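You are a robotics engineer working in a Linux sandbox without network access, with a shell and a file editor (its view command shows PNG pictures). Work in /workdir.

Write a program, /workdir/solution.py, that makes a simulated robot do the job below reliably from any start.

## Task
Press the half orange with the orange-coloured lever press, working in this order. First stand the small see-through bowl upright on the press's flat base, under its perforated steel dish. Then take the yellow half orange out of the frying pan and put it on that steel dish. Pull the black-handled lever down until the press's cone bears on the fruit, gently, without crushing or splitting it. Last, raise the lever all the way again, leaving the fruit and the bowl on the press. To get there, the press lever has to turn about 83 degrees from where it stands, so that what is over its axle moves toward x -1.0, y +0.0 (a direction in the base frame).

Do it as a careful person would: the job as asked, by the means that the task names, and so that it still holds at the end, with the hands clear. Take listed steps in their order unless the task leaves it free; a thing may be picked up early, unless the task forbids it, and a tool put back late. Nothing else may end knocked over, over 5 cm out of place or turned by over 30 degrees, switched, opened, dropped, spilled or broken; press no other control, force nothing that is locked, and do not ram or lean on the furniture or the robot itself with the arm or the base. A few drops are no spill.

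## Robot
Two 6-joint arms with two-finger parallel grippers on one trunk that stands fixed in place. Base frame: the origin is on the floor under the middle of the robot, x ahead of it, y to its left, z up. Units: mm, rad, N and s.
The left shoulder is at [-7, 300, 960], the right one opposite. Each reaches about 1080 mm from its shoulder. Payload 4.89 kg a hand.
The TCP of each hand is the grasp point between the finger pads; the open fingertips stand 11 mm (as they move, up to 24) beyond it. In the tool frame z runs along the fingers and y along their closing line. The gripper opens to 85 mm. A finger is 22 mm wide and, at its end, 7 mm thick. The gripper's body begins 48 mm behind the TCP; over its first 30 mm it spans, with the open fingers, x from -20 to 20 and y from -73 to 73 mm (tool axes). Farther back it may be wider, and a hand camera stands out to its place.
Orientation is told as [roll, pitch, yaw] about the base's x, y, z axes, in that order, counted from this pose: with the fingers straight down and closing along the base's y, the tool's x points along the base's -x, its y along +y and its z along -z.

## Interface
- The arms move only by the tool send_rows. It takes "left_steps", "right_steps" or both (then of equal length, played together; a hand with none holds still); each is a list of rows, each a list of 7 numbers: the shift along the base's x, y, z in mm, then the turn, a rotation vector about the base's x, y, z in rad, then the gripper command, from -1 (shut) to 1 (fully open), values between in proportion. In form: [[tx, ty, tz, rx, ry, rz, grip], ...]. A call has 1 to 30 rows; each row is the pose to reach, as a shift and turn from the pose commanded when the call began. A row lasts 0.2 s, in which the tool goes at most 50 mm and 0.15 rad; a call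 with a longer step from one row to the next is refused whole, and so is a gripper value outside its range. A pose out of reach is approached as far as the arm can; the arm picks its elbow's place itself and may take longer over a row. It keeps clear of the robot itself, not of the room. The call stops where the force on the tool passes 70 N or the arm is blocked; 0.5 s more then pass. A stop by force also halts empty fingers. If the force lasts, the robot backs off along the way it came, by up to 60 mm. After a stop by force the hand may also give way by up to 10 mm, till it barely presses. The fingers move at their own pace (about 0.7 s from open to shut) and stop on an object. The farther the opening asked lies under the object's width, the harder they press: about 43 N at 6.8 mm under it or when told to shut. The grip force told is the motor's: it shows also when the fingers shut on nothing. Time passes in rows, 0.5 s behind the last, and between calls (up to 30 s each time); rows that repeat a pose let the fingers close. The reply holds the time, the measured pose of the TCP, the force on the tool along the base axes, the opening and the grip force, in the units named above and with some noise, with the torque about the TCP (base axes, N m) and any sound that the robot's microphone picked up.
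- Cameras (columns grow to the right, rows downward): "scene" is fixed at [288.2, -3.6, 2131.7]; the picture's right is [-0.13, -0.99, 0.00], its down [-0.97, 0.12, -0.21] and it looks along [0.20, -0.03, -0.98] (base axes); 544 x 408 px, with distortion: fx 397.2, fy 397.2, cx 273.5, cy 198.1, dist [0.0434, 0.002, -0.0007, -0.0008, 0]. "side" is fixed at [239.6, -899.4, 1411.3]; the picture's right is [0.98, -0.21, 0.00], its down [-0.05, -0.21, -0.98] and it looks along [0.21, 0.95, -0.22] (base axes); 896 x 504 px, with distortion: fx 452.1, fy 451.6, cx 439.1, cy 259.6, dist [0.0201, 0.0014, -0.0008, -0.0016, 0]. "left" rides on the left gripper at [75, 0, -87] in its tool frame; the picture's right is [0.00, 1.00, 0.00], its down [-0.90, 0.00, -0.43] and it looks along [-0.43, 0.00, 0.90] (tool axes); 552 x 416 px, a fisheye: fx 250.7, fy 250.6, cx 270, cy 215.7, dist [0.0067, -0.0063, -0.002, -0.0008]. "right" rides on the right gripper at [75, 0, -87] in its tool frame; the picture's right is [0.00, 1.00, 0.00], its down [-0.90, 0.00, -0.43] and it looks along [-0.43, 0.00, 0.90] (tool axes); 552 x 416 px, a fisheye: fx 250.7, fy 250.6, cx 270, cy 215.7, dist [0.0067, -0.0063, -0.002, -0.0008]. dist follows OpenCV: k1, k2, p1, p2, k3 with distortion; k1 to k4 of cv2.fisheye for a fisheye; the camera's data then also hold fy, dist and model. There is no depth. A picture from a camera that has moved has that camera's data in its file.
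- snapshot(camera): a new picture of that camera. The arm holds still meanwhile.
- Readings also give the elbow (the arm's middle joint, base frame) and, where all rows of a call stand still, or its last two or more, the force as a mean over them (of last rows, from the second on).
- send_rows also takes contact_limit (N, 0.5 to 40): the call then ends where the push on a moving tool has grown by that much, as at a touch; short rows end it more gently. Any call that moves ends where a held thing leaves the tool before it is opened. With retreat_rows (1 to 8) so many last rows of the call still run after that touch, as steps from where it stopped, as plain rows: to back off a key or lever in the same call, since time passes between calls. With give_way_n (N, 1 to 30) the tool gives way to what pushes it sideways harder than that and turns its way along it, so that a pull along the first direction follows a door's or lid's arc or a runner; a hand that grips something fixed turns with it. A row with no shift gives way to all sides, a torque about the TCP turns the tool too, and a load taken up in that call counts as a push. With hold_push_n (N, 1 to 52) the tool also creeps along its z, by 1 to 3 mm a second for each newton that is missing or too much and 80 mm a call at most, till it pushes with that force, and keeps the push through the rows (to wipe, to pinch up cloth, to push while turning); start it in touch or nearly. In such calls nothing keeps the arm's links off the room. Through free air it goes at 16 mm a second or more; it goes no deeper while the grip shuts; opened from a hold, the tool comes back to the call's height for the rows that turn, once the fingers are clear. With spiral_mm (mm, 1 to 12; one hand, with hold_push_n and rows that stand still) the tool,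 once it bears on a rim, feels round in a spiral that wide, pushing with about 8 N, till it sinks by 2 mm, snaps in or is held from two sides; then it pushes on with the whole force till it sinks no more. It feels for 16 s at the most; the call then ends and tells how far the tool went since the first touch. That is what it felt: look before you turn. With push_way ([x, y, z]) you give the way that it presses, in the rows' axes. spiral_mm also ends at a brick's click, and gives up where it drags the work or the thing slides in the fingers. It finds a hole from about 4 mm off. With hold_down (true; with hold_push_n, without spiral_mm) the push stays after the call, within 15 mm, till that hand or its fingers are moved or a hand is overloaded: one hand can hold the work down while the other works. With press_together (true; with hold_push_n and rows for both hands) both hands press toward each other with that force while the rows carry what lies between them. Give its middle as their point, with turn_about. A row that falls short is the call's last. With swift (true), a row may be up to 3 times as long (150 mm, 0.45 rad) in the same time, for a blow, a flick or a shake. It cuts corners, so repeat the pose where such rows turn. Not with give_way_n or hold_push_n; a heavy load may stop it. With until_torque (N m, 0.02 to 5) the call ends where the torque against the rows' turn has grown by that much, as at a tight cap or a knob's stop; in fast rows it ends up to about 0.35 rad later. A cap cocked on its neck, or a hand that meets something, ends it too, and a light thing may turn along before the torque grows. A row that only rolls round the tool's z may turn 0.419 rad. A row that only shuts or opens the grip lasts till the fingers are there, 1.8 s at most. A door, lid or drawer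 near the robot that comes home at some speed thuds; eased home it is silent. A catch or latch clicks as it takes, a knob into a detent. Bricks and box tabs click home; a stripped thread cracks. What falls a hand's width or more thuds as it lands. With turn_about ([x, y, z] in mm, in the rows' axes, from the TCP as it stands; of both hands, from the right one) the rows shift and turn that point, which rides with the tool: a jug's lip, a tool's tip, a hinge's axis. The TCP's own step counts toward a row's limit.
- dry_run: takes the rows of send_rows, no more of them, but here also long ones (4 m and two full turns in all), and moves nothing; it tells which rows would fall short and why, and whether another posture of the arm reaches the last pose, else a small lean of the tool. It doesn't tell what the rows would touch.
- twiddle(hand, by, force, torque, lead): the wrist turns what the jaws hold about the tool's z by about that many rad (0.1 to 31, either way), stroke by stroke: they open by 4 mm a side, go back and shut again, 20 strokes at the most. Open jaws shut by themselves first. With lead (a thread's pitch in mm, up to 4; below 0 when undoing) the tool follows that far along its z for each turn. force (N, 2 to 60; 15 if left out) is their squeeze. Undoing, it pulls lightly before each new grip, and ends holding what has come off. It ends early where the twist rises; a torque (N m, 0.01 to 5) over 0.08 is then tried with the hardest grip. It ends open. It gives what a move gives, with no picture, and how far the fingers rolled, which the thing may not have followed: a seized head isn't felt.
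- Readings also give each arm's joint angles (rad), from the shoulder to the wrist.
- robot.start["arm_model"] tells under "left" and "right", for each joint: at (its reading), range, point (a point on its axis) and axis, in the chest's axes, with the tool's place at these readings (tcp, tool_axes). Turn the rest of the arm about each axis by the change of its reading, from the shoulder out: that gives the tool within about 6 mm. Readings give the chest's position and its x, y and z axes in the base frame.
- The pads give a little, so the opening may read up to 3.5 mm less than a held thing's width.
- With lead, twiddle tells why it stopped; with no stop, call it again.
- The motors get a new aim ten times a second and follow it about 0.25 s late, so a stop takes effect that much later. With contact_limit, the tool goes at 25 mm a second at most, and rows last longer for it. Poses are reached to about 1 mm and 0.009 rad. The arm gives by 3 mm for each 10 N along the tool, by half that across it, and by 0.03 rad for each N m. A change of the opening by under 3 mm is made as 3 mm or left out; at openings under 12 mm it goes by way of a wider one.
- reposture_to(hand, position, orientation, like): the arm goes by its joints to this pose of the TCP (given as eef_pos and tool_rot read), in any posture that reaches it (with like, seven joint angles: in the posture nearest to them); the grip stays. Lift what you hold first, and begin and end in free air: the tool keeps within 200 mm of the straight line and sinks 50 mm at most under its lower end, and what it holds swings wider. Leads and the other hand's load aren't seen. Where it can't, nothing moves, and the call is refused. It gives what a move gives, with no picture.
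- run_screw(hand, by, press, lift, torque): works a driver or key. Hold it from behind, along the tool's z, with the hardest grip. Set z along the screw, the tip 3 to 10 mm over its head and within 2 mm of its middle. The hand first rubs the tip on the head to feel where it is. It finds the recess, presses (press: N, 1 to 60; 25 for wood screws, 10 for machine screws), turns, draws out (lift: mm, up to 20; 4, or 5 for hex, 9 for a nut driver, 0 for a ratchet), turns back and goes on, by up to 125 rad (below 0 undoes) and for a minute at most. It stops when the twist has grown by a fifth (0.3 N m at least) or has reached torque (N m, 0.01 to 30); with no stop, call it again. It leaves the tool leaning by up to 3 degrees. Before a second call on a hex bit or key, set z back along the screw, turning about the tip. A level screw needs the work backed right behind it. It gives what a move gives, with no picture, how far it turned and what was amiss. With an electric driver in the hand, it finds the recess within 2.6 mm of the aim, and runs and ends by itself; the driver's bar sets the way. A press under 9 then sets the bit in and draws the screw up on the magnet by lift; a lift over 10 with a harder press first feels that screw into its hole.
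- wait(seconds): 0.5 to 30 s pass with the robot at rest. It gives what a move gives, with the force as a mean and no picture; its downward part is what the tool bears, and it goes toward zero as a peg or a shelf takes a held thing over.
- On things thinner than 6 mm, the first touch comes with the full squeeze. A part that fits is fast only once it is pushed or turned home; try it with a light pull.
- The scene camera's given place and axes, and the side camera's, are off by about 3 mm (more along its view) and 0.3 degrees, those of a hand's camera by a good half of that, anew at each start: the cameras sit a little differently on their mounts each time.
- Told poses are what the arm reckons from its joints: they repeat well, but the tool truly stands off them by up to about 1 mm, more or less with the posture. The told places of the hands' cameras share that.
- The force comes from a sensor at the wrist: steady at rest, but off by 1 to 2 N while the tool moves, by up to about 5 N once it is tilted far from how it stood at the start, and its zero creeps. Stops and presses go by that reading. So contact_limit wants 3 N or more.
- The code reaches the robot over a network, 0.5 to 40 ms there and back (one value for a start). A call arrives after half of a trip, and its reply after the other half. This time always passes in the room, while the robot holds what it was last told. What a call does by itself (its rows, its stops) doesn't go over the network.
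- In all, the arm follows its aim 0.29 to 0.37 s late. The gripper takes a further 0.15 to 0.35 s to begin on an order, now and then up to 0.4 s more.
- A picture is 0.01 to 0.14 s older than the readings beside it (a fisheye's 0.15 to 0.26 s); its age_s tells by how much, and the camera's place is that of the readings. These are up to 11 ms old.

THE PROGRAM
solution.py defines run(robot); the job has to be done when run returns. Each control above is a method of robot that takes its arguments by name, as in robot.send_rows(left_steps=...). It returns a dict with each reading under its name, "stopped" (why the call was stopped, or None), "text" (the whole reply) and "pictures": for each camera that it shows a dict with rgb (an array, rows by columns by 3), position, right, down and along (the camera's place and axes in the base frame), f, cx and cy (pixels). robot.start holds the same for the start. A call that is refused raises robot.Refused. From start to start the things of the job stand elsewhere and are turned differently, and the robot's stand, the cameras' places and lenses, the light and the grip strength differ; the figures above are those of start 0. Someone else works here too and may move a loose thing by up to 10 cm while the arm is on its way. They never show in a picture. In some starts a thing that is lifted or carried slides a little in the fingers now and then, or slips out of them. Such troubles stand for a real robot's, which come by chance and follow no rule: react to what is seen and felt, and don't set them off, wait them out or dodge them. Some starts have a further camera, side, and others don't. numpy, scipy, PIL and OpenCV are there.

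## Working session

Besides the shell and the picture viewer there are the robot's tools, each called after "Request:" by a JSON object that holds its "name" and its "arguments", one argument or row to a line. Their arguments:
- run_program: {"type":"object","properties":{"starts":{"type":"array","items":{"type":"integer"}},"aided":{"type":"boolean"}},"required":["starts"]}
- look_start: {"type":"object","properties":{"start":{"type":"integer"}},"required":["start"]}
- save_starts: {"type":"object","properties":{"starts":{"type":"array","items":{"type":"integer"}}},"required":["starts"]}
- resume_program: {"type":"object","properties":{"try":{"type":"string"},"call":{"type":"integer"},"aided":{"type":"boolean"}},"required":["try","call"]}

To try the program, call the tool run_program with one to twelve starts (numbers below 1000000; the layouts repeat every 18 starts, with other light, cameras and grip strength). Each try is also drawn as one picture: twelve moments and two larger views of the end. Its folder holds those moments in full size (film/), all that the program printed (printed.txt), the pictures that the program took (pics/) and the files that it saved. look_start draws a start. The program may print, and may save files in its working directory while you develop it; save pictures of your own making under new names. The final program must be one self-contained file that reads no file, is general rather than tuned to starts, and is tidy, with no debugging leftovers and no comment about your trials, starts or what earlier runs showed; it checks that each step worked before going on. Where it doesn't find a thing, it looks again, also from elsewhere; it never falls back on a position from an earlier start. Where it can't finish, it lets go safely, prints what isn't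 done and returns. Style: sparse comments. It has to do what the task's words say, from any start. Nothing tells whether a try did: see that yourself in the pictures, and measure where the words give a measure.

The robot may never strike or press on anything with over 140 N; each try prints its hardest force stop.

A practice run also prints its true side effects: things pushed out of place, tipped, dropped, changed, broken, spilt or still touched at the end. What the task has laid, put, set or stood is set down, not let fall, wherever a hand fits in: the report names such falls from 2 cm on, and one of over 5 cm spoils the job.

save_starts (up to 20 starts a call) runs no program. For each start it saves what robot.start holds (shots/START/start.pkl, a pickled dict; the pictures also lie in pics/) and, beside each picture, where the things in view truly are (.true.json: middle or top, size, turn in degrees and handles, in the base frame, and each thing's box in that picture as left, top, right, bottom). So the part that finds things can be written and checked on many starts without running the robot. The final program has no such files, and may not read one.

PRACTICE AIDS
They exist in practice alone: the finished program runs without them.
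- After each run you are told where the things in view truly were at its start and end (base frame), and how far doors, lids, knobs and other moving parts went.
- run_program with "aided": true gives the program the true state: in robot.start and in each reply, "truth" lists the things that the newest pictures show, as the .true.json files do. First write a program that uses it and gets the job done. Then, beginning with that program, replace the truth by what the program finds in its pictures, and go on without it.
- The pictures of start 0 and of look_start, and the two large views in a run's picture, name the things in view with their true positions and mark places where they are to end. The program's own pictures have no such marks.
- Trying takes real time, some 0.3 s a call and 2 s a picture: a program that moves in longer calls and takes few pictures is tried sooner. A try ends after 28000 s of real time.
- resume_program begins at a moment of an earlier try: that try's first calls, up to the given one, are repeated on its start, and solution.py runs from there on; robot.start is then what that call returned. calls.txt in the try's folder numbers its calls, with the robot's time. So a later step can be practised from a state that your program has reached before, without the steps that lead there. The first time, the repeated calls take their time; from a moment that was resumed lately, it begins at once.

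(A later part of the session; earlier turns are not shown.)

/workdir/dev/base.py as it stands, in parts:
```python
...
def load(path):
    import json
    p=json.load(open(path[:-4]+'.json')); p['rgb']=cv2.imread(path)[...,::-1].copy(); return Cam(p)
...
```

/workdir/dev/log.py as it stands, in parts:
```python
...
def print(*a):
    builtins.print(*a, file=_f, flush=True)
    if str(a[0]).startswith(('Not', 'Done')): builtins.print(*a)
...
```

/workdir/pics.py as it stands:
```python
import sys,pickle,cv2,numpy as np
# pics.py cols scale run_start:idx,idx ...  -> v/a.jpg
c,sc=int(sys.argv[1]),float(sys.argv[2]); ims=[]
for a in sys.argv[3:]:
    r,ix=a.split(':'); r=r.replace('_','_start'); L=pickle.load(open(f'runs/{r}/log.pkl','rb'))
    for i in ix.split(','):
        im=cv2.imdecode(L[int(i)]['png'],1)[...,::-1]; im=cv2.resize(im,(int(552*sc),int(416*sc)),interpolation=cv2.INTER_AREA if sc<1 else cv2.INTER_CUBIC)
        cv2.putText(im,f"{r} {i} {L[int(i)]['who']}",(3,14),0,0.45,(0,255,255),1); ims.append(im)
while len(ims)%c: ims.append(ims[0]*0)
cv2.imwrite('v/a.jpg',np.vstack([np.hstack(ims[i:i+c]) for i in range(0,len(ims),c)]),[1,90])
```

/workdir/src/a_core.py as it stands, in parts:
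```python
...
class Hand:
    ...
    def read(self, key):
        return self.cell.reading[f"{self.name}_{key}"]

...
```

Request:
{"name": "run_program", "arguments": {
  "starts": [30,31,32,33,34,35,36,37,38,39,40,41],
  "aided": true
}}

```text
start 30: the program ran to its end; ended at 219 s after 86 calls; force stops 0; side effects: none; picture: runs/024_start30/film.png
truly, at the start (base frame, mm): clear bowl middle [805.0, -122.0, 883.0], turned 0.0 degrees; press foot top [535.0, -210.0, 874.0], turned -90.0 degrees; orange half middle [650.0, 65.0, 1005.0], turned 0.0 degrees; press dish top [540.0, -210.0, 1032.0], turned -90.0 degrees; press lever middle [627.0, -210.0, 1221.0], turned to 95.0 degrees (shut 0.0, open 95.0); glass pot lid middle [655.0, 492.0, 1123.0], turned 0.0 degrees; frying pan middle [592.0, 112.0, 1016.0], turned 141.0 degrees; black pot middle [655.0, 492.0, 1044.0], turned 55.0 degrees; right stove knob middle [475.0, 105.0, 911.0], turned to 0.0 degrees (shut 0.0, open 160.0); ginger root middle [663.0, -339.0, 1574.0], turned 60.0 degrees; left stove knob middle [475.0, 540.0, 911.0], turned to 0.0 degrees (shut 0.0, open 160.0); big red cooker switch middle [874.0, 395.0, 1416.0], turned to 0.0 degrees (shut 0.0, open 22.0); steel plate middle [700.0, -350.0, 1570.0], turned 0.0 degrees; yellow-rimmed sieve middle [700.0, -384.0, 1610.0], turned -90.0 degrees; small red socket switch middle [874.0, 437.0, 1432.0], turned to 0.0 degrees (shut 0.0, open 22.0)
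truly, at the end (base frame, mm): clear bowl middle [526.0, -210.0, 897.0], turned -33.0 degrees; press foot top [535.0, -210.0, 874.0], turned -90.0 degrees; orange half middle [537.0, -208.0, 1048.0], turned -44.0 degrees; press dish top [540.0, -210.0, 1032.0], turned -90.0 degrees; press lever middle [627.0, -210.0, 1221.0], turned to 95.0 degrees (shut 0.0, open 95.0); citrus press middle [555.0, -210.0, 976.0], turned -90.0 degrees; frying pan middle [600.0, 110.0, 1016.0], turned 142.0 degrees; right stove knob middle [475.0, 105.0, 911.0], turned to 0.0 degrees (shut 0.0, open 160.0); salt bowl lid middle [822.0, -246.0, 939.0], turned 0.0 degrees; salt bowl middle [822.0, -245.0, 891.0], turned 0.0 degrees
truly, parts that move: press lever turns from 0 (shut) to 95 (open) degrees: 95 at the start, 9.1 to 95 on the way, 95 at the end; right stove knob turns from 0 (shut) to 160 (open) degrees: 0 at the start, 0 to 0 on the way, 0 at the end; left stove knob turns from 0 (shut) to 160 (open) degrees: 0 at the start, 0 to 0 on the way, 0 at the end; big red cooker switch turns from 0 (shut) to 22 (open) degrees: 0 at the start, 0 to 0 on the way, 0 at the end; small red socket switch turns from 0 (shut) to 22 (open) degrees: 0 at the start, 0 to 0 on the way, 0 at the end

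start 31: the program ran to its end; ended at 226 s after 91 calls; force stops 0; side effects: none; picture: runs/024_start31/film.png
truly, at the start (base frame, mm): clear bowl middle [855.0, -72.0, 883.0], turned 0.0 degrees; press foot top [585.0, -160.0, 874.0], turned -90.0 degrees; orange half middle [700.0, 115.0, 1005.0], turned 0.0 degrees; press dish top [590.0, -160.0, 1032.0], turned -90.0 degrees; press lever middle [677.0, -160.0, 1221.0], turned to 95.0 degrees (shut 0.0, open 95.0)
truly, at the end (base frame, mm): clear bowl middle [578.0, -162.0, 897.0], turned -33.0 degrees; press foot top [585.0, -160.0, 874.0], turned -90.0 degrees; orange half middle [589.0, -163.0, 1048.0], turned -39.0 degrees; press dish top [590.0, -160.0, 1032.0], turned -90.0 degrees; press lever middle [677.0, -160.0, 1221.0], turned to 95.0 degrees (shut 0.0, open 95.0); citrus press middle [605.0, -160.0, 976.0], turned -90.0 degrees; frying pan middle [644.0, 162.0, 1016.0], turned 141.0 degrees; right stove knob middle [525.0, 155.0, 911.0], turned to 0.0 degrees (shut 0.0, open 160.0); salt bowl lid middle [872.0, -198.0, 939.0], turned 0.0 degrees; salt bowl middle [872.0, -195.0, 891.0], turned 1.0 degrees
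truly, parts that move: press lever turns from 0 (shut) to 95 (open) degrees: 95 at the start, 9.3 to 95 on the way, 95 at the end; right stove knob turns from 0 (shut) to 160 (open) degrees: 0 at the start, 0 to 0 on the way, 0 at the end

start 32: the program ran to its end; ended at 292 s after 124 calls; force stops 0; side effects: none; picture: runs/024_start32/film.png
truly, at the start (base frame, mm): clear bowl middle [805.0, -72.0, 883.0], turned 0.0 degrees; press foot top [535.0, -160.0, 874.0], turned -90.0 degrees; orange half middle [650.0, 115.0, 1005.0], turned 0.0 degrees; press dish top [540.0, -160.0, 1032.0], turned -90.0 degrees; press lever middle [627.0, -160.0, 1221.0], turned to 95.0 degrees (shut 0.0, open 95.0); ginger root middle [663.0, -289.0, 1574.0], turned 60.0 degrees; steel plate middle [700.0, -300.0, 1570.0], turned 0.0 degrees; yellow-rimmed sieve middle [700.0, -334.0, 1610.0], turned -90.0 degrees
truly, at the end (base frame, mm): clear bowl middle [526.0, -161.0, 897.0], turned -64.0 degrees; press foot top [535.0, -160.0, 874.0], turned -90.0 degrees; orange half middle [538.0, -161.0, 1048.0], turned -40.0 degrees; press dish top [540.0, -160.0, 1032.0], turned -90.0 degrees; press lever middle [627.0, -160.0, 1221.0], turned to 95.0 degrees (shut 0.0, open 95.0); citrus press middle [555.0, -160.0, 976.0], turned -90.0 degrees; frying pan middle [603.0, 159.0, 1016.0], turned 142.0 degrees; right stove knob middle [475.0, 155.0, 911.0], turned to 0.0 degrees (shut 0.0, open 160.0); salt bowl lid middle [822.0, -195.0, 939.0], turned 0.0 degrees; salt bowl middle [822.0, -195.0, 891.0], turned 0.0 degrees
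truly, parts that move: press lever turns from 0 (shut) to 95 (open) degrees: 95 at the start, 9.2 to 95 on the way, 95 at the end; right stove knob turns from 0 (shut) to 160 (open) degrees: 0 at the start, 0 to 0 on the way, 0 at the end; big red cooker switch turns from 0 (shut) to 22 (open) degrees: 0 at the start, 0 to 0 on the way, 0 at the end

start 33: the program ran to its end; ended at 252 s after 104 calls; force stops 0; side effects: none; picture: runs/024_start33/film.png
truly, at the start (base frame, mm): clear bowl middle [905.0, -72.0, 883.0], turned 0.0 degrees; press foot top [635.0, -160.0, 874.0], turned -90.0 degrees; orange half middle [750.0, 115.0, 1005.0], turned 0.0 degrees; press dish top [640.0, -160.0, 1032.0], turned -90.0 degrees; press lever middle [727.0, -160.0, 1221.0], turned to 95.0 degrees (shut 0.0, open 95.0)
truly, at the end (base frame, mm): clear bowl middle [623.0, -169.0, 897.0], turned -42.0 degrees; press foot top [635.0, -160.0, 874.0], turned -90.0 degrees; orange half middle [636.0, -161.0, 1048.0], turned 39.0 degrees; press dish top [640.0, -160.0, 1032.0], turned -90.0 degrees; press lever middle [727.0, -160.0, 1221.0], turned to 95.0 degrees (shut 0.0, open 95.0); citrus press middle [655.0, -160.0, 976.0], turned -90.0 degrees; frying pan middle [693.0, 161.0, 1016.0], turned 141.0 degrees; right stove knob middle [575.0, 155.0, 911.0], turned to 0.0 degrees (shut 0.0, open 160.0); salt bowl lid middle [922.0, -195.0, 939.0], turned 0.0 degrees; salt bowl middle [922.0, -195.0, 891.0], turned 0.0 degrees
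truly, parts that move: press lever turns from 0 (shut) to 95 (open) degrees: 95 at the start, 8.9 to 95 on the way, 95 at the end; right stove knob turns from 0 (shut) to 160 (open) degrees: 0 at the start, 0 to 0 on the way, 0 at the end

start 34: the program ran to its end; ended at 215 s after 86 calls; force stops 0; side effects: none; picture: runs/024_start34/film.png
truly, at the start (base frame, mm): clear bowl middle [905.0, -72.0, 883.0], turned 0.0 degrees; press foot top [635.0, -160.0, 874.0], turned -90.0 degrees; orange half middle [750.0, 115.0, 1005.0], turned 0.0 degrees; press dish top [640.0, -160.0, 1032.0], turned -90.0 degrees; press lever middle [727.0, -160.0, 1221.0], turned to 95.0 degrees (shut 0.0, open 95.0)
truly, at the end (base frame, mm): clear bowl middle [629.0, -158.0, 897.0], turned -33.0 degrees; press foot top [635.0, -160.0, 874.0], turned -90.0 degrees; orange half middle [637.0, -161.0, 1048.0], turned -40.0 degrees; press dish top [640.0, -160.0, 1032.0], turned -90.0 degrees; press lever middle [727.0, -160.0, 1221.0], turned to 95.0 degrees (shut 0.0, open 95.0); citrus press middle [655.0, -160.0, 976.0], turned -90.0 degrees; frying pan middle [694.0, 162.0, 1016.0], turned 142.0 degrees; right stove knob middle [575.0, 155.0, 911.0], turned to 0.0 degrees (shut 0.0, open 160.0); salt bowl lid middle [922.0, -195.0, 939.0], turned 0.0 degrees; salt bowl middle [922.0, -195.0, 891.0], turned 0.0 degrees
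truly, parts that move: press lever turns from 0 (shut) to 95 (open) degrees: 95 at the start, 9.2 to 95 on the way, 95 at the end; right stove knob turns from 0 (shut) to 160 (open) degrees: 0 at the start, 0 to 0 on the way, 0 at the end

start 35: the program ran to its end; ended at 254 s after 103 calls; force stops 0; side effects: none; picture: runs/024_start35/film.png
truly, at the start (base frame, mm): clear bowl middle [905.0, -72.0, 883.0], turned 0.0 degrees; press foot top [635.0, -160.0, 874.0], turned -90.0 degrees; orange half middle [750.0, 115.0, 1005.0], turned 0.0 degrees; press dish top [640.0, -160.0, 1032.0], turned -90.0 degrees; press lever middle [727.0, -160.0, 1221.0], turned to 95.0 degrees (shut 0.0, open 95.0)
truly, at the end (base frame, mm): clear bowl middle [628.0, -162.0, 897.0], turned -36.0 degrees; press foot top [635.0, -160.0, 874.0], turned -90.0 degrees; orange half middle [637.0, -162.0, 1048.0], turned 42.0 degrees; press dish top [640.0, -160.0, 1032.0], turned -90.0 degrees; press lever middle [727.0, -160.0, 1221.0], turned to 95.0 degrees (shut 0.0, open 95.0); citrus press middle [655.0, -160.0, 976.0], turned -90.0 degrees; frying pan middle [695.0, 161.0, 1016.0], turned 141.0 degrees; right stove knob middle [575.0, 155.0, 911.0], turned to 0.0 degrees (shut 0.0, open 160.0); salt bowl lid middle [922.0, -195.0, 939.0], turned 0.0 degrees; salt bowl middle [922.0, -195.0, 891.0], turned 0.0 degrees
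truly, parts that move: press lever turns from 0 (shut) to 95 (open) degrees: 95 at the start, 9.2 to 95 on the way, 95 at the end; right stove knob turns from 0 (shut) to 160 (open) degrees: 0 at the start, 0 to 0 on the way, 0 at the end

start 36: the program ran to its end; ended at 214 s after 84 calls; force stops 0; side effects: none; picture: runs/024_start36/film.png
truly, at the start (base frame, mm): clear bowl middle [787.0, -49.0, 883.0], turned 98.0 degrees; press foot top [535.0, -160.0, 874.0], turned -90.0 degrees; orange half middle [650.0, 115.0, 1005.0], turned 0.0 degrees; press dish top [540.0, -160.0, 1032.0], turned -90.0 degrees; press lever middle [627.0, -160.0, 1221.0], turned to 95.0 degrees (shut 0.0, open 95.0); ginger root middle [663.0, -289.0, 1574.0], turned 60.0 degrees; steel plate middle [700.0, -300.0, 1570.0], turned 0.0 degrees; yellow-rimmed sieve middle [700.0, -334.0, 1610.0], turned -90.0 degrees
truly, at the end (base frame, mm): clear bowl middle [526.0, -159.0, 897.0], turned 40.0 degrees; press foot top [535.0, -160.0, 874.0], turned -90.0 degrees; orange half middle [537.0, -160.0, 1048.0], turned -40.0 degrees; press dish top [540.0, -160.0, 1032.0], turned -90.0 degrees; press lever middle [627.0, -160.0, 1221.0], turned to 95.0 degrees (shut 0.0, open 95.0); citrus press middle [555.0, -160.0, 976.0], turned -90.0 degrees; frying pan middle [596.0, 163.0, 1016.0], turned 142.0 degrees; right stove knob middle [475.0, 155.0, 911.0], turned to 0.0 degrees (shut 0.0, open 160.0); salt bowl lid middle [822.0, -195.0, 939.0], turned 0.0 degrees; salt bowl middle [822.0, -195.0, 891.0], turned 0.0 degrees
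truly, parts that move: press lever turns from 0 (shut) to 95 (open) degrees: 95 at the start, 9.1 to 95 on the way, 95 at the end; right stove knob turns from 0 (shut) to 160 (open) degrees: 0 at the start, 0 to 0 on the way, 0 at the end

start 37: the program ran to its end; ended at 231 s after 90 calls; force stops 0; side effects: none; picture: runs/024_start37/film.png
truly, at the start (base frame, mm): clear bowl middle [823.0, -5.0, 883.0], turned -175.0 degrees; press foot top [585.0, -110.0, 874.0], turned -90.0 degrees; orange half middle [700.0, 165.0, 1005.0], turned 0.0 degrees; press dish top [590.0, -110.0, 1032.0], turned -90.0 degrees; press lever middle [677.0, -110.0, 1221.0], turned to 95.0 degrees (shut 0.0, open 95.0); ginger root middle [713.0, -239.0, 1574.0], turned 60.0 degrees; steel plate middle [750.0, -250.0, 1570.0], turned 0.0 degrees; yellow-rimmed sieve middle [750.0, -284.0, 1610.0], turned -90.0 degrees
truly, at the end (base frame, mm): clear bowl middle [578.0, -109.0, 897.0], turned 143.0 degrees; press foot top [585.0, -110.0, 874.0], turned -90.0 degrees; orange half middle [589.0, -109.0, 1048.0], turned -40.0 degrees; press dish top [590.0, -110.0, 1032.0], turned -90.0 degrees; press lever middle [677.0, -110.0, 1221.0], turned to 95.0 degrees (shut 0.0, open 95.0); citrus press middle [605.0, -110.0, 976.0], turned -90.0 degrees; frying pan middle [644.0, 214.0, 1016.0], turned 142.0 degrees; right stove knob middle [525.0, 205.0, 911.0], turned to 0.0 degrees (shut 0.0, open 160.0); salt bowl lid middle [872.0, -145.0, 939.0], turned 0.0 degrees; salt bowl middle [872.0, -145.0, 891.0], turned 0.0 degrees
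truly, parts that move: press lever turns from 0 (shut) to 95 (open) degrees: 95 at the start, 9.4 to 95 on the way, 95 at the end; right stove knob turns from 0 (shut) to 160 (open) degrees: 0 at the start, 0 to 0 on the way, 0 at the end

start 38: the program ran to its end; ended at 228 s after 91 calls; force stops 0; side effects: none; picture: runs/024_start38/film.png
truly, at the start (base frame, mm): clear bowl middle [827.0, -51.0, 884.0], turned 12.0 degrees; press foot top [585.0, -160.0, 874.0], turned -90.0 degrees; orange half middle [700.0, 115.0, 1005.0], turned 0.0 degrees; press dish top [590.0, -160.0, 1032.0], turned -90.0 degrees; press lever middle [677.0, -160.0, 1221.0], turned to 95.0 degrees (shut 0.0, open 95.0); ginger root middle [713.0, -289.0, 1574.0], turned 60.0 degrees; steel plate middle [750.0, -300.0, 1570.0], turned 0.0 degrees
truly, at the end (base frame, mm): clear bowl middle [577.0, -165.0, 897.0], turned -31.0 degrees; press foot top [585.0, -160.0, 874.0], turned -90.0 degrees; orange half middle [589.0, -161.0, 1048.0], turned -38.0 degrees; press dish top [590.0, -160.0, 1032.0], turned -90.0 degrees; press lever middle [677.0, -160.0, 1221.0], turned to 95.0 degrees (shut 0.0, open 95.0); citrus press middle [605.0, -160.0, 976.0], turned -90.0 degrees; frying pan middle [647.0, 160.0, 1016.0], turned 142.0 degrees; right stove knob middle [525.0, 155.0, 911.0], turned to 0.0 degrees (shut 0.0, open 160.0); salt bowl lid middle [872.0, -195.0, 939.0], turned 0.0 degrees; salt bowl middle [872.0, -195.0, 891.0], turned 0.0 degrees
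truly, parts that move: press lever turns from 0 (shut) to 95 (open) degrees: 95 at the start, 9.8 to 95 on the way, 95 at the end; right stove knob turns from 0 (shut) to 160 (open) degrees: 0 at the start, 0 to 0 on the way, 0 at the end

start 39: the program ran to its end; ended at 218 s after 83 calls; force stops 0; side effects: none; picture: runs/024_start39/film.png
truly, at the start (base frame, mm): clear bowl middle [763.0, -4.0, 883.0], turned 2.0 degrees; press foot top [535.0, -110.0, 874.0], turned -90.0 degrees; orange half middle [650.0, 165.0, 1005.0], turned 0.0 degrees; press dish top [540.0, -110.0, 1032.0], turned -90.0 degrees; press lever middle [627.0, -110.0, 1221.0], turned to 95.0 degrees (shut 0.0, open 95.0); steel plate middle [700.0, -250.0, 1570.0], turned 0.0 degrees; yellow-rimmed sieve middle [700.0, -284.0, 1610.0], turned -90.0 degrees
truly, at the end (base frame, mm): clear bowl middle [526.0, -109.0, 897.0], turned -39.0 degrees; press foot top [535.0, -110.0, 874.0], turned -90.0 degrees; orange half middle [538.0, -109.0, 1048.0], turned -45.0 degrees; press dish top [540.0, -110.0, 1032.0], turned -90.0 degrees; press lever middle [627.0, -110.0, 1221.0], turned to 95.0 degrees (shut 0.0, open 95.0); citrus press middle [555.0, -110.0, 976.0], turned -90.0 degrees; frying pan middle [597.0, 211.0, 1016.0], turned 142.0 degrees; right stove knob middle [475.0, 205.0, 911.0], turned to 0.0 degrees (shut 0.0, open 160.0); salt bowl lid middle [822.0, -145.0, 939.0], turned 0.0 degrees; salt bowl middle [822.0, -145.0, 891.0], turned 0.0 degrees
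truly, parts that move: press lever turns from 0 (shut) to 95 (open) degrees: 95 at the start, 9.3 to 95 on the way, 95 at the end; right stove knob turns from 0 (shut) to 160 (open) degrees: 0 at the start, 0 to 0 on the way, 0 at the end

start 40: the program ran to its end; ended at 215 s after 82 calls; force stops 0; side effects: none; picture: runs/024_start40/film.png
truly, at the start (base frame, mm): clear bowl middle [775.0, -1.0, 883.0], turned 1.0 degrees; press foot top [485.0, -110.0, 874.0], turned -90.0 degrees; orange half middle [600.0, 165.0, 1005.0], turned 0.0 degrees; press dish top [490.0, -110.0, 1032.0], turned -90.0 degrees; press lever middle [577.0, -110.0, 1221.0], turned to 95.0 degrees (shut 0.0, open 95.0); ginger root middle [613.0, -239.0, 1574.0], turned 60.0 degrees; steel plate middle [650.0, -250.0, 1570.0], turned 0.0 degrees; yellow-rimmed sieve middle [650.0, -284.0, 1610.0], turned -90.0 degrees
truly, at the end (base frame, mm): clear bowl middle [479.0, -105.0, 897.0], turned -37.0 degrees; press foot top [485.0, -110.0, 874.0], turned -90.0 degrees; orange half middle [487.0, -109.0, 1048.0], turned -39.0 degrees; press dish top [490.0, -110.0, 1032.0], turned -90.0 degrees; press lever middle [577.0, -110.0, 1221.0], turned to 95.0 degrees (shut 0.0, open 95.0); citrus press middle [505.0, -110.0, 976.0], turned -90.0 degrees; frying pan middle [544.0, 213.0, 1016.0], turned 141.0 degrees; right stove knob middle [425.0, 205.0, 911.0], turned to 0.0 degrees (shut 0.0, open 160.0); salt bowl lid middle [772.0, -145.0, 939.0], turned 0.0 degrees; salt bowl middle [772.0, -145.0, 891.0], turned 0.0 degrees
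truly, parts that move: press lever turns from 0 (shut) to 95 (open) degrees: 95 at the start, 9.2 to 95 on the way, 95 at the end; right stove knob turns from 0 (shut) to 160 (open) degrees: 0 at the start, 0 to 0 on the way, 0 at the end

start 41: the program ran to its end; ended at 228 s after 94 calls; force stops 0; side effects: none; picture: runs/024_start41/film.png
truly, at the start (base frame, mm): clear bowl middle [774.0, 1.0, 883.0], turned 102.0 degrees; press foot top [485.0, -110.0, 874.0], turned -90.0 degrees; orange half middle [600.0, 165.0, 1005.0], turned 0.0 degrees; press dish top [490.0, -110.0, 1032.0], turned -90.0 degrees; press lever middle [577.0, -110.0, 1221.0], turned to 95.0 degrees (shut 0.0, open 95.0); ginger root middle [613.0, -239.0, 1574.0], turned 60.0 degrees; steel plate middle [650.0, -250.0, 1570.0], turned 0.0 degrees; yellow-rimmed sieve middle [650.0, -284.0, 1610.0], turned -90.0 degrees
truly, at the end (base frame, mm): clear bowl middle [477.0, -109.0, 897.0], turned 60.0 degrees; press foot top [485.0, -110.0, 874.0], turned -90.0 degrees; orange half middle [487.0, -109.0, 1048.0], turned -39.0 degrees; press dish top [490.0, -110.0, 1032.0], turned -90.0 degrees; press lever middle [577.0, -110.0, 1221.0], turned to 95.0 degrees (shut 0.0, open 95.0); citrus press middle [505.0, -110.0, 976.0], turned -90.0 degrees; frying pan middle [545.0, 213.0, 1016.0], turned 142.0 degrees; right stove knob middle [425.0, 205.0, 911.0], turned to 0.0 degrees (shut 0.0, open 160.0); salt bowl lid middle [772.0, -145.0, 939.0], turned 0.0 degrees; salt bowl middle [772.0, -145.0, 891.0], turned 0.0 degrees
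truly, parts that move: press lever turns from 0 (shut) to 95 (open) degrees: 95 at the start, 9.3 to 95 on the way, 95 at the end; right stove knob turns from 0 (shut) to 160 (open) degrees: 0 at the start, 0 to 0 on the way, 0 at the end
```

```bash
cd /workdir && python rep.py 024
```

```text
== 024_start30 bowl looks 3 reach 1 | fruit looks 3 take 1 pinch 2 | lever 1 8 | [-5.1  0.6 -0.7] 7 z 170.8
== 024_start31 bowl looks 3 reach 1 | fruit looks 3 take 1 pinch 2 | lever 1 9 | [-7.   0.2 -6. ] 2 z 171.4
== 024_start32 bowl looks 4 reach 2 | fruit looks 4 take 2 pinch 9 | lever 1 7 | [-5.3  0.2 -6.4] 1 z 171.1
    47 l slide<carry_bowl<place_bowl 12 [-91.6  30.1  76.3] w 5.2 18.0 F [0.9 0.3 2. ] : the force on the tool changed by as much
   SNAP 4 left find_bowl clear  [  MOVED clear [266.8, 89.7, 22.1]->[-25.1, 7.6, 36.1] t0
    121 l slide<deepen_grip<place_fruit 11 [182.5 275.6 163.7] w 62.9 4.6 F [ 0.6  1.3 -1.1] ): the force on the tool changed by as m
   SNAP 9 left find_fruit clear  MOVED orange [111.7, 276.6, 144.1]->[173.7, 275.7, 144.1] t0
== 024_start33 bowl looks 4 reach 2 | fruit looks 3 take 1 pinch 4 | lever 1 9 | [-4.1  0.3 -6. ] 2 z 170.4
    42 l follow<carry_bowl<place_bowl 15 [-60.2  95.  104.5] w 0.0 20.6 F [-0.1 -1.2  0. ] : the held thing left the tool; the comman
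   SNAP 4 left find_bowl clear  [  MOVED clear [263.9, 90.2, 21.4]->[3.9, 90.8, 32.4] t17
== 024_start34 bowl looks 3 reach 1 | fruit looks 3 take 1 pinch 2 | lever 1 7 | [-5.9  0.2 -8. ] 2 z 171.9
== 024_start35 bowl looks 4 reach 2 | fruit looks 3 take 1 pinch 10 | lever 1 8 | [-5.  -1.5 -4.2] 5 z 172.2
   SNAP 3 left reach_bowl clear  MOVED clear [263.6, 89.1, 23.2]->[224.6, 96.9, 23.2] t0
    60 l slide<carry_bowl<place_bowl 12 [-68.3  23.4  63.1] w 5.6 40.1 F [ 0.8 -0.3  2.5] ): the force on the tool changed by as muc
== 024_start36 bowl looks 3 reach 1 | fruit looks 3 take 1 pinch 2 | lever 1 7 | [ 3.5 -0.4 -0.6] 31 z 173.1
== 024_start37 bowl looks 3 reach 1 | fruit looks 3 take 1 pinch 6 | lever 1 7 | [-6.4  0.2 -6. ] 1 z 169.1
== 024_start38 bowl looks 4 reach 2 | fruit looks 3 take 1 pinch 4 | lever 1 5 | [-6.9  0.1 -4.1] 1 z 166.8
   SNAP 3 left reach_bowl clear  MOVED clear [236.4, 114.1, 18.8]->[201.6, 83.9, 17.8] t0
== 024_start39 bowl looks 3 reach 1 | fruit looks 3 take 1 pinch 2 | lever 1 6 | [-4.6 -0.3 -2.2] 7 z 171.4
== 024_start40 bowl looks 3 reach 1 | fruit looks 3 take 1 pinch 2 | lever 1 6 | [-4.9  0.4 -5.6] 1 z 172.5
== 024_start41 bowl looks 3 reach 1 | fruit looks 3 take 1 pinch 6 | lever 1 9 | [-8.6  0.2 -5.2] 0 z 169.3
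```

```bash
cd /workdir && sed -n 1,32p runs/024_start31/log.txt | cut -c1-140; python - <<'EOF'
exec(open('/workdir/dev/data.py').read())
for s in (30,31,33,34,35,32):
    L=pickle.load(open(f'runs/024_start{s}/log.pkl','rb'))
    print(s,[(i,l['truth']['salt bowl lid']['centre'][:2]) for i,l in enumerate(L) if 'salt bowl lid' in l['truth']][:6])
print(L[2]['truth']['salt bowl lid'],L[2]['truth']['salt bowl'])
EOF
```

```text
  PLAN [ -40. -215.  215.] 61.9 mid 89.3 len 735 top 587 0.0s
 7 r follow<move<survey 28 [ -39.9 -214.9  215.1] w 85.2 0.1 F [ 1.8 -1.2  5.3] 
  SNAP 0 right survey clear  [261.9  93.5  22.1] t0 orange [106.3 280.  144.1] t0 95.0
  PLAN [  0. 140. 340.] 18.6 mid 50.2 len 375 top 587 0.0s
 11 l follow<move<survey 15 [ -0.3 139.4 339.8] w 85.2 0.0 F [-0.1 -0.3  0.3] 
  SNAP 1 left survey clear  [261.9  93.5  22.1] t0 orange [106.3 280.  144.1] t0 95.0
  SEE pot [292.1 -36.1  67. ] 0.0s
  SEE pan [106. 274. 170.] 0.4s
  SEE bowl [262.  87.  47.] 0.6s
  SEE pan [106. 274. 170.] 0.4s
  SEE fruit (array([107.6, 275. , 129. ]), array([0., 0., 1.])) 0.0s
  PLAN [234.3 142.8 240.3] 52.7 mid 52.7 len 265 top 340 0.0s
 15 l follow<move<look_at 11 [234.1 143.5 240.5] w 85.2 0.2 F [ 0.6 -0.8 -0.5] 
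  FRAME [ 588.9 -164.3  860.6] 0.005146987532097489 dish in it [  1.1   4.3 171.4]
  SNAP 2 left find_bowl clear  [266.1  92.3  22.4] t0 orange [111.1 279.3 144.4] t0 95.0
  SEE bowl [264.   86.9  47. ] 0.6s
 18 l grip<place_bowl 3 [234.2 143.7 240.5] w 38.1 0.0 F [ 0.4 -1.  -0.7] 
  PLAN [-94.3  32.1  73. ] 3.6 mid 11.3 len 435 top 145 0.1s
  PLAN [191.5  78.5  91.1] 29.1 mid 37.0 len 385 top 241 0.0s
 22 l follow<move<reach_bowl 15 [192.3  78.1  90.9] w 38.1 0.0 F [ 0.4 -0.6  0.3] 
  FRAME [ 588.9 -164.3  860.6] 0.005146987532097489 dish in it [  1.1   4.3 171.4]
  SNAP 3 left reach_bowl clear  [266.1  92.3  22.4] t0 orange [111.1 279.3 144.4] t0 95.0
  SEE bowl [269.8  89.3  47. ] 0.6s
 26 l take_bowl<place_bowl 12 [210.3  79.   43.3] w 38.1 0.1 F [-0.  -0.7  0.4] 
 28 l grip<take_bowl<place_bowl 3 [210.4  78.8  43.7] w 5.7 32.8 F [ 0.4 -0.4  0.9] 
 29 l slide<carry_bowl<place_bowl 6 [204.6  76.4  64.5] w 5.7 32.2 F [ 0.7 -0.4 -0.8] 
 41 l follow<carry_bowl<place_bowl 29 [-16.2 106.9 122.6] w 5.7 31.9 F [ 0.7 -0.6 -0.5] 
 47 l follow<carry_bowl<place_bowl 15 [-93.8  32.7  72.9] w 5.7 32.4 F [ 0.5 -0.6 -0.5] 
 50 l slide<carry_bowl<place_bowl 12 [-68.7  22.3  60.2] w 5.7 32.6 F [-0.  -0.7 -0.6] 
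 52 l slide<release_bowl<place_bowl 14 [-68.4  22.2  55.6] w 5.7 32.5 F [ 0.5 -0.7  0.6] : the force on the tool changed by as much
 54 l grip<release_bowl<place_bowl 3 [-68.3  22.3  55.6] w 24.0 0.0 F [ 0.5 -0.7 -0. ] 
  PLAN [-95.7  36.6 110.3] 2.9 mid 2.9 len 120 top 110 0.6s
30 [(0, [822.0, -245.0]), (1, [822.0, -245.0]), (2, [822.0, -245.0]), (3, [822.0, -245.0]), (4, [822.0, -246.0]), (5, [822.0, -246.0])]
31 [(0, [872.0, -195.0]), (1, [872.0, -195.0]), (2, [872.0, -195.0]), (3, [872.0, -195.0]), (4, [872.0, -198.0]), (5, [872.0, -198.0])]
33 [(0, [922.0, -195.0]), (1, [922.0, -195.0]), (2, [922.0, -195.0]), (3, [922.0, -195.0]), (4, [922.0, -195.0]), (5, [922.0, -195.0])]
34 [(0, [922.0, -195.0]), (1, [922.0, -195.0]), (2, [922.0, -195.0]), (3, [922.0, -195.0]), (4, [922.0, -195.0]), (5, [922.0, -195.0])]
35 [(0, [922.0, -195.0]), (1, [922.0, -195.0]), (2, [922.0, -195.0]), (3, [922.0, -195.0]), (4, [922.0, -195.0]), (5, [922.0, -195.0])]
32 [(0, [822.0, -195.0]), (1, [822.0, -195.0]), (2, [822.0, -195.0]), (3, [822.0, -195.0]), (4, [822.0, -195.0]), (5, [822.0, -195.0])]
{'name': 'salt bowl lid', 'centre': [822.0, -195.0, 939.0], 'size': [118.0, 118.0, 41.0], 'yaw': 0.0, 'tilt': 0, 'foot_top_z': [918.0, 959.0]} {'name': 'salt bowl', 'centre': [822.0, -195.0, 891.0], 'size': [116.0, 113.0, 62.0], 'yaw': 0.0, 'tilt': 0, 'foot_top_z': [860.0, 922.0]}
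```

```bash
cd /workdir && for s in 30 36 39; do echo == $s; grep -E "pinch<|deepen|lift_fruit|carry_fruit|release_fruit|HELD|held_fruit" runs/024_start$s/log.txt | cut -c1-125; done
```

```text
== 30
 84 l grip<pinch<take_fruit<place_fruit 3 [110.3 274.2 145.9] w 64.8 10.1 F [-0.6  0.5  1.9] 
 90 l deepen_grip<place_fruit 26 [165.3 272.4 162.1] w 63.1 4.2 F [ 1.  -0.5 -1.3] 
 93 l slide<deepen_grip<place_fruit 11 [183.7 272.7 164.6] w 63.1 4.1 F [ 0.8 -0.3 -0.6] 
 94 l slide<deepen_grip<place_fruit 2 [183.7 272.7 164.5] w 63.1 4.1 F [ 1.3 -0.4  2.1] 
 96 l grip<deepen_grip<place_fruit 3 [183.6 272.7 163.2] w 68.9 0.1 F [ 1.1 -0.3  0.5] 
 98 l slide<deepen_grip<place_fruit 10 [186.7 272.6 155.1] w 68.9 0.1 F [ 0.8 -0.  -0.1] 
 101 l grip<pinch<deepen_grip<place_fruit 3 [186.3 272.5 155.5] w 64.8 11.3 F [ 0.5 -0.3  0. ] 
 107 l lift_fruit<place_fruit 29 [134.7 274.2 174.2] w 64.8 11.5 F [ 0.   0.  -1.4] 
 108 l lift_fruit<place_fruit 3 [131.1 273.9 174.7] w 64.8 11.1 F [ 0.1  0.2 -0.9] 
 113 l follow<move<carry_fruit 21 [  7.2  74.9 239. ] w 64.8 11.2 F [-0.1  0.2 -1. ] 
 118 l follow<move<carry_fruit 11 [  0.3   0.3 203.1] w 64.8 11.4 F [-0.3  0.3 -0.3] 
  SNAP 7 left carry_fruit clear  [-12.4   1.5  35.8] t0 orange [  4.6  -2.5 203.8] t7 95.0
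  HELD [-5.1  0.6 -0.7] 7
  SEE held_fruit [  2.6  -5.3 184.2] 0.0s
 119 l slide<carry_fruit<place_fruit 3 [ -2.2   4.8 203.8] w 64.8 11.6 F [-0.1  0.2 -0.8] 
 122 l slide<release_fruit<place_fruit 19 [ -2.3   5.  192.2] w 64.8 11.7 F [-0.9 -0.9 -0.7] ): the force on the tool changed
 123 l grip<release_fruit<place_fruit 3 [ -2.2   5.2 193.1] w 76.1 0.1 F [-0.4  0.1 -0.3] 
 126 l slide<release_fruit<place_fruit 9 [ -2.2   5.1 231. ] w 76.1 0.1 F [-0.3  0.  -0.3] 
== 36
 81 l grip<pinch<take_fruit<place_fruit 3 [109.3 275.2 147.7] w 64.9 9.8 F [-0.3 -0.4  2.4] 
 86 l deepen_grip<place_fruit 26 [163.5 273.7 164.3] w 64.0 5.2 F [ 1.4 -0.9  2.8] 
 89 l slide<deepen_grip<place_fruit 11 [182.7 274.2 167. ] w 64.0 5.7 F [ 1.4 -0.3  4.1] 
 90 l slide<deepen_grip<place_fruit 2 [182.6 274.2 166.9] w 64.0 6.4 F [ 1.6 -0.5  7.4] 
 92 l grip<deepen_grip<place_fruit 3 [182.5 274.2 166.9] w 69.5 0.1 F [ 1.5 -0.9  3.5] 
 95 l slide<deepen_grip<place_fruit 10 [185.  273.2 156.2] w 69.5 0.0 F [ 1.5 -1.1  3.8] 
 97 l grip<pinch<deepen_grip<place_fruit 3 [185.3 273.5 157. ] w 65.1 10.8 F [ 1.4 -1.1  4.2] 
 104 l lift_fruit<place_fruit 29 [132.9 273.1 175.5] w 64.9 10.1 F [ 0.3  0.2 -0.3] 
 105 l lift_fruit<place_fruit 3 [130.1 273.3 176.7] w 64.9 10.6 F [ 0.1  0.3 -0.7] 
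 110 l follow<move<carry_fruit 21 [  6.4  75.2 238.7] w 64.9 10.5 F [-0.1  0.  -0.7] 
 114 l follow<move<carry_fruit 11 [  0.5  -0.3 203.5] w 65.1 11.1 F [0.6 0.1 0.7] 
  SNAP 7 left carry_fruit clear  [-14.5  -1.3  38.1] t0 orange [ -2.5   1.6 204.1] t31 95.0
  HELD [ 3.5 -0.4 -0.6] 31
  SEE held_fruit [  5.7  -2.3 185.3] 0.0s
 115 l slide<carry_fruit<place_fruit 3 [ -5.2   1.7 203.1] w 65.1 10.7 F [ 0.2  0.2 -0.5] 
 118 l slide<release_fruit<place_fruit 18 [ -5.2   2.1 191.4] w 64.9 11.2 F [0.6 0.2 1.1] ): the force on the tool changed by
 120 l grip<release_fruit<place_fruit 3 [ -4.9   1.9 191.9] w 76.4 0.1 F [ 1.4 -1.2  0.5] 
 122 l slide<release_fruit<place_fruit 9 [ -5.4   1.9 229.3] w 76.0 0.0 F [0.4 0.1 0.1] 
== 39
 83 l grip<pinch<take_fruit<place_fruit 3 [110.8 275.8 146. ] w 64.4 11.6 F [0.3 0.2 1.7] 
 90 l deepen_grip<place_fruit 26 [164.9 275.8 162.5] w 63.2 8.6 F [-0.8 -0.8 -0.9] 
 92 l slide<deepen_grip<place_fruit 10 [182.3 276.9 164.4] w 63.2 7.9 F [-1.3 -1.2 -1.6] 
 94 l slide<deepen_grip<place_fruit 2 [182.4 276.9 163.7] w 63.5 8.3 F [-0.3 -1.2  1.6] 
 95 l grip<deepen_grip<place_fruit 3 [182.1 276.6 162.7] w 68.7 0.0 F [-0.2 -0.8 -0.1] 
 98 l slide<deepen_grip<place_fruit 10 [184.7 276.4 154.9] w 68.7 0.0 F [-0.2 -1.2 -0.9] 
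 100 l grip<pinch<deepen_grip<place_fruit 3 [184.9 276.4 155.5] w 65.2 12.1 F [-1.2 -1.2  0.6] 
 106 l lift_fruit<place_fruit 29 [132.6 275.7 173.5] w 64.7 11.0 F [ 0.5 -0.1 -0.8] 
 108 l lift_fruit<place_fruit 3 [129.5 276.1 174.6] w 64.7 11.2 F [ 0.7 -0.1 -1.3] 
 112 l follow<move<carry_fruit 21 [  7.   76.  238.9] w 64.7 11.1 F [ 0.4  0.8 -1. ] 
 117 l follow<move<carry_fruit 11 [ -0.1  -0.6 203.2] w 64.7 11.2 F [-0.2  1.  -0.5] 
  SNAP 7 left carry_fruit clear  [-12.8   2.2  36.4] t0 orange [  3.2  -3.8 205.4] t7 95.0
  HELD [-4.6 -0.3 -2.2] 7
  SEE held_fruit [  2.4  -4.1 187.6] 0.0s
 118 l slide<carry_fruit<place_fruit 2 [ -2.    3.8 203.6] w 64.7 11.3 F [-0.2 -0.1 -0.6] 
 121 l slide<release_fruit<place_fruit 19 [ -1.8   4.2 189.7] w 64.7 11.4 F [-0.5  0.6 -0.6] ): the force on the tool changed
 123 l grip<release_fruit<place_fruit 3 [ -1.8   3.8 190.1] w 76.0 0.1 F [ 0.1 -0.   0.6] 
 125 l slide<release_fruit<place_fruit 9 [ -2.2   3.8 227.5] w 76.0 0.1 F [ 0.7  0.5 -0.8] 
```

```bash
cd /workdir && sed -n 26,62p runs/024_start33/log.txt | cut -c1-135; python pics.py 3 0.8 024_33:4,5,6
```

```text
 28 l slide<carry_bowl<place_bowl 6 [204.9  80.6  64.2] w 5.5 22.9 F [-0.7 -1.1 -0.8] 
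 40 l follow<carry_bowl<place_bowl 29 [-16.6 107.6 123.4] w 5.5 22.6 F [ 0.3 -0.7 -0.5] 
 42 l follow<carry_bowl<place_bowl 15 [-60.2  95.  104.5] w 0.0 20.6 F [-0.1 -1.2  0. ] : the held thing left the tool; the comman
 44 l slide<follow<carry_bowl 4 [-51.6  98.6 107.9] w 0.0 19.8 F [-0.5 -1.3 -0.1] 
 46 l grip<release_bowl<place_bowl 3 [-51.6  98.7 108.8] w 24.2 0.0 F [-0.5 -1.3 -0.2] 
  PLAN [-78.4 109.4 165.3] 8.5 mid 10.2 len 150 top 179 0.1s
 49 l follow<move<release_bowl 8 [-72.7 105.5 165. ] w 24.2 0.1 F [-0.5 -1.7 -0.3] 
 50 l follow<move<release_bowl 4 [-78.7 109.6 165.4] w 24.2 0.1 F [-1.7 -2.4 -0.4] 
  PLAN [-10.4 157.1 236.1] 32.2 mid 41.5 len 175 top 236 0.0s
 52 l follow<move<look_at 7 [-10.1 157.  235.4] w 24.2 0.0 F [-0.7 -0.6 -0.2] 
  SNAP 4 left find_bowl clear  [ 3.9 90.8 32.4] t17 orange [108.5 277.  143.4] t0 95.0
  SEE bowl [ 6.1 92.9 47. ] 0.6s
 55 l grip<place_bowl 3 [-10.1 157.1 235.5] w 37.8 0.1 F [-0.4 -0.7 -0.1] 
  PLAN [-94.3  32.1  73. ] 8.0 mid 24.2 len 125 top 93 0.0s
  PLAN [-64.9 109.9  91.1] 29.0 mid 43.3 len 175 top 235 0.0s
 57 l follow<move<reach_bowl 8 [-65.3 109.5  91.8] w 37.8 0.1 F [-0.4 -1.1  0.2] 
  SNAP 5 left reach_bowl clear  [ 3.9 90.8 32.4] t17 orange [108.5 277.  143.4] t0 95.0
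  SEE bowl [ 8.3 96.2 47. ] 0.5s
 61 l take_bowl<place_bowl 12 [-50.9 106.9  42.8] w 37.8 0.1 F [-0.4 -0.8  0. ] 
 62 l grip<take_bowl<place_bowl 3 [-50.7 107.   43.3] w 5.9 23.0 F [-0.6 -0.5  1. ] 
 64 l slide<carry_bowl<place_bowl 6 [-52.7 103.7  64.6] w 5.9 23.1 F [-0.4 -0.9 -0.6] 
 70 l follow<carry_bowl<place_bowl 13 [-94.4  31.2  72.7] w 5.9 23.0 F [-0.1 -1.1 -0.6] 
 73 l slide<carry_bowl<place_bowl 12 [-68.5  23.5  59.9] w 5.5 23.2 F [-0.5 -1.1 -0.5] 
 74 l slide<release_bowl<place_bowl 14 [-67.5  22.7  54. ] w 5.5 23.1 F [-0.3 -1.6  0.2] : the force on the tool changed by as much
 76 l grip<release_bowl<place_bowl 3 [-67.4  22.8  54. ] w 24.2 0.0 F [-0.3 -1.4 -0.2] 
  PLAN [-94.9  37.3 108.6] 3.1 mid 3.1 len 120 top 109 0.5s
 80 l follow<move<release_bowl 9 [-101.9   38.1  101.1] w 24.2 0.0 F [-0.7 -1.6 -0.6] 
 81 l follow<move<release_bowl 3 [-94.5  37.9 108.7] w 24.2 0.0 F [-1.3 -2.3 -0.5] 
  PLAN [-147.9   64.1  197.7] 31.0 mid 47.8 len 130 top 198 0.0s
 83 l follow<move<look_at 6 [-148.    63.7  197.6] w 24.2 0.1 F [-1.2 -2.5 -0.8] 
  SNAP 6 left find_bowl clear  [-18.   -7.3  35.4] t0 orange [108.5 277.  143.4] t0 95.0
  SEE bowl [-18.3  -7.8  61. ] 0.5s
  PLAN [ 97.6 331.5 279.9] 48.2 mid 48.2 len 405 top 280 0.0s
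 88 l follow<move<look_at 16 [ 97.4 331.8 279.7] w 24.2 0.0 F [-0.3 -0.3  0.3] 
  SNAP 7 left find_fruit clear  [-18.   -7.3  35.4] t0 orange [108.5 277.  143.4] t0 95.0
  SEE pan [109.2 277.  170. ] 0.5s
  SEE fruit (array([109.3, 277.5, 129. ]), array([0., 0., 1.])) 0.0s
```

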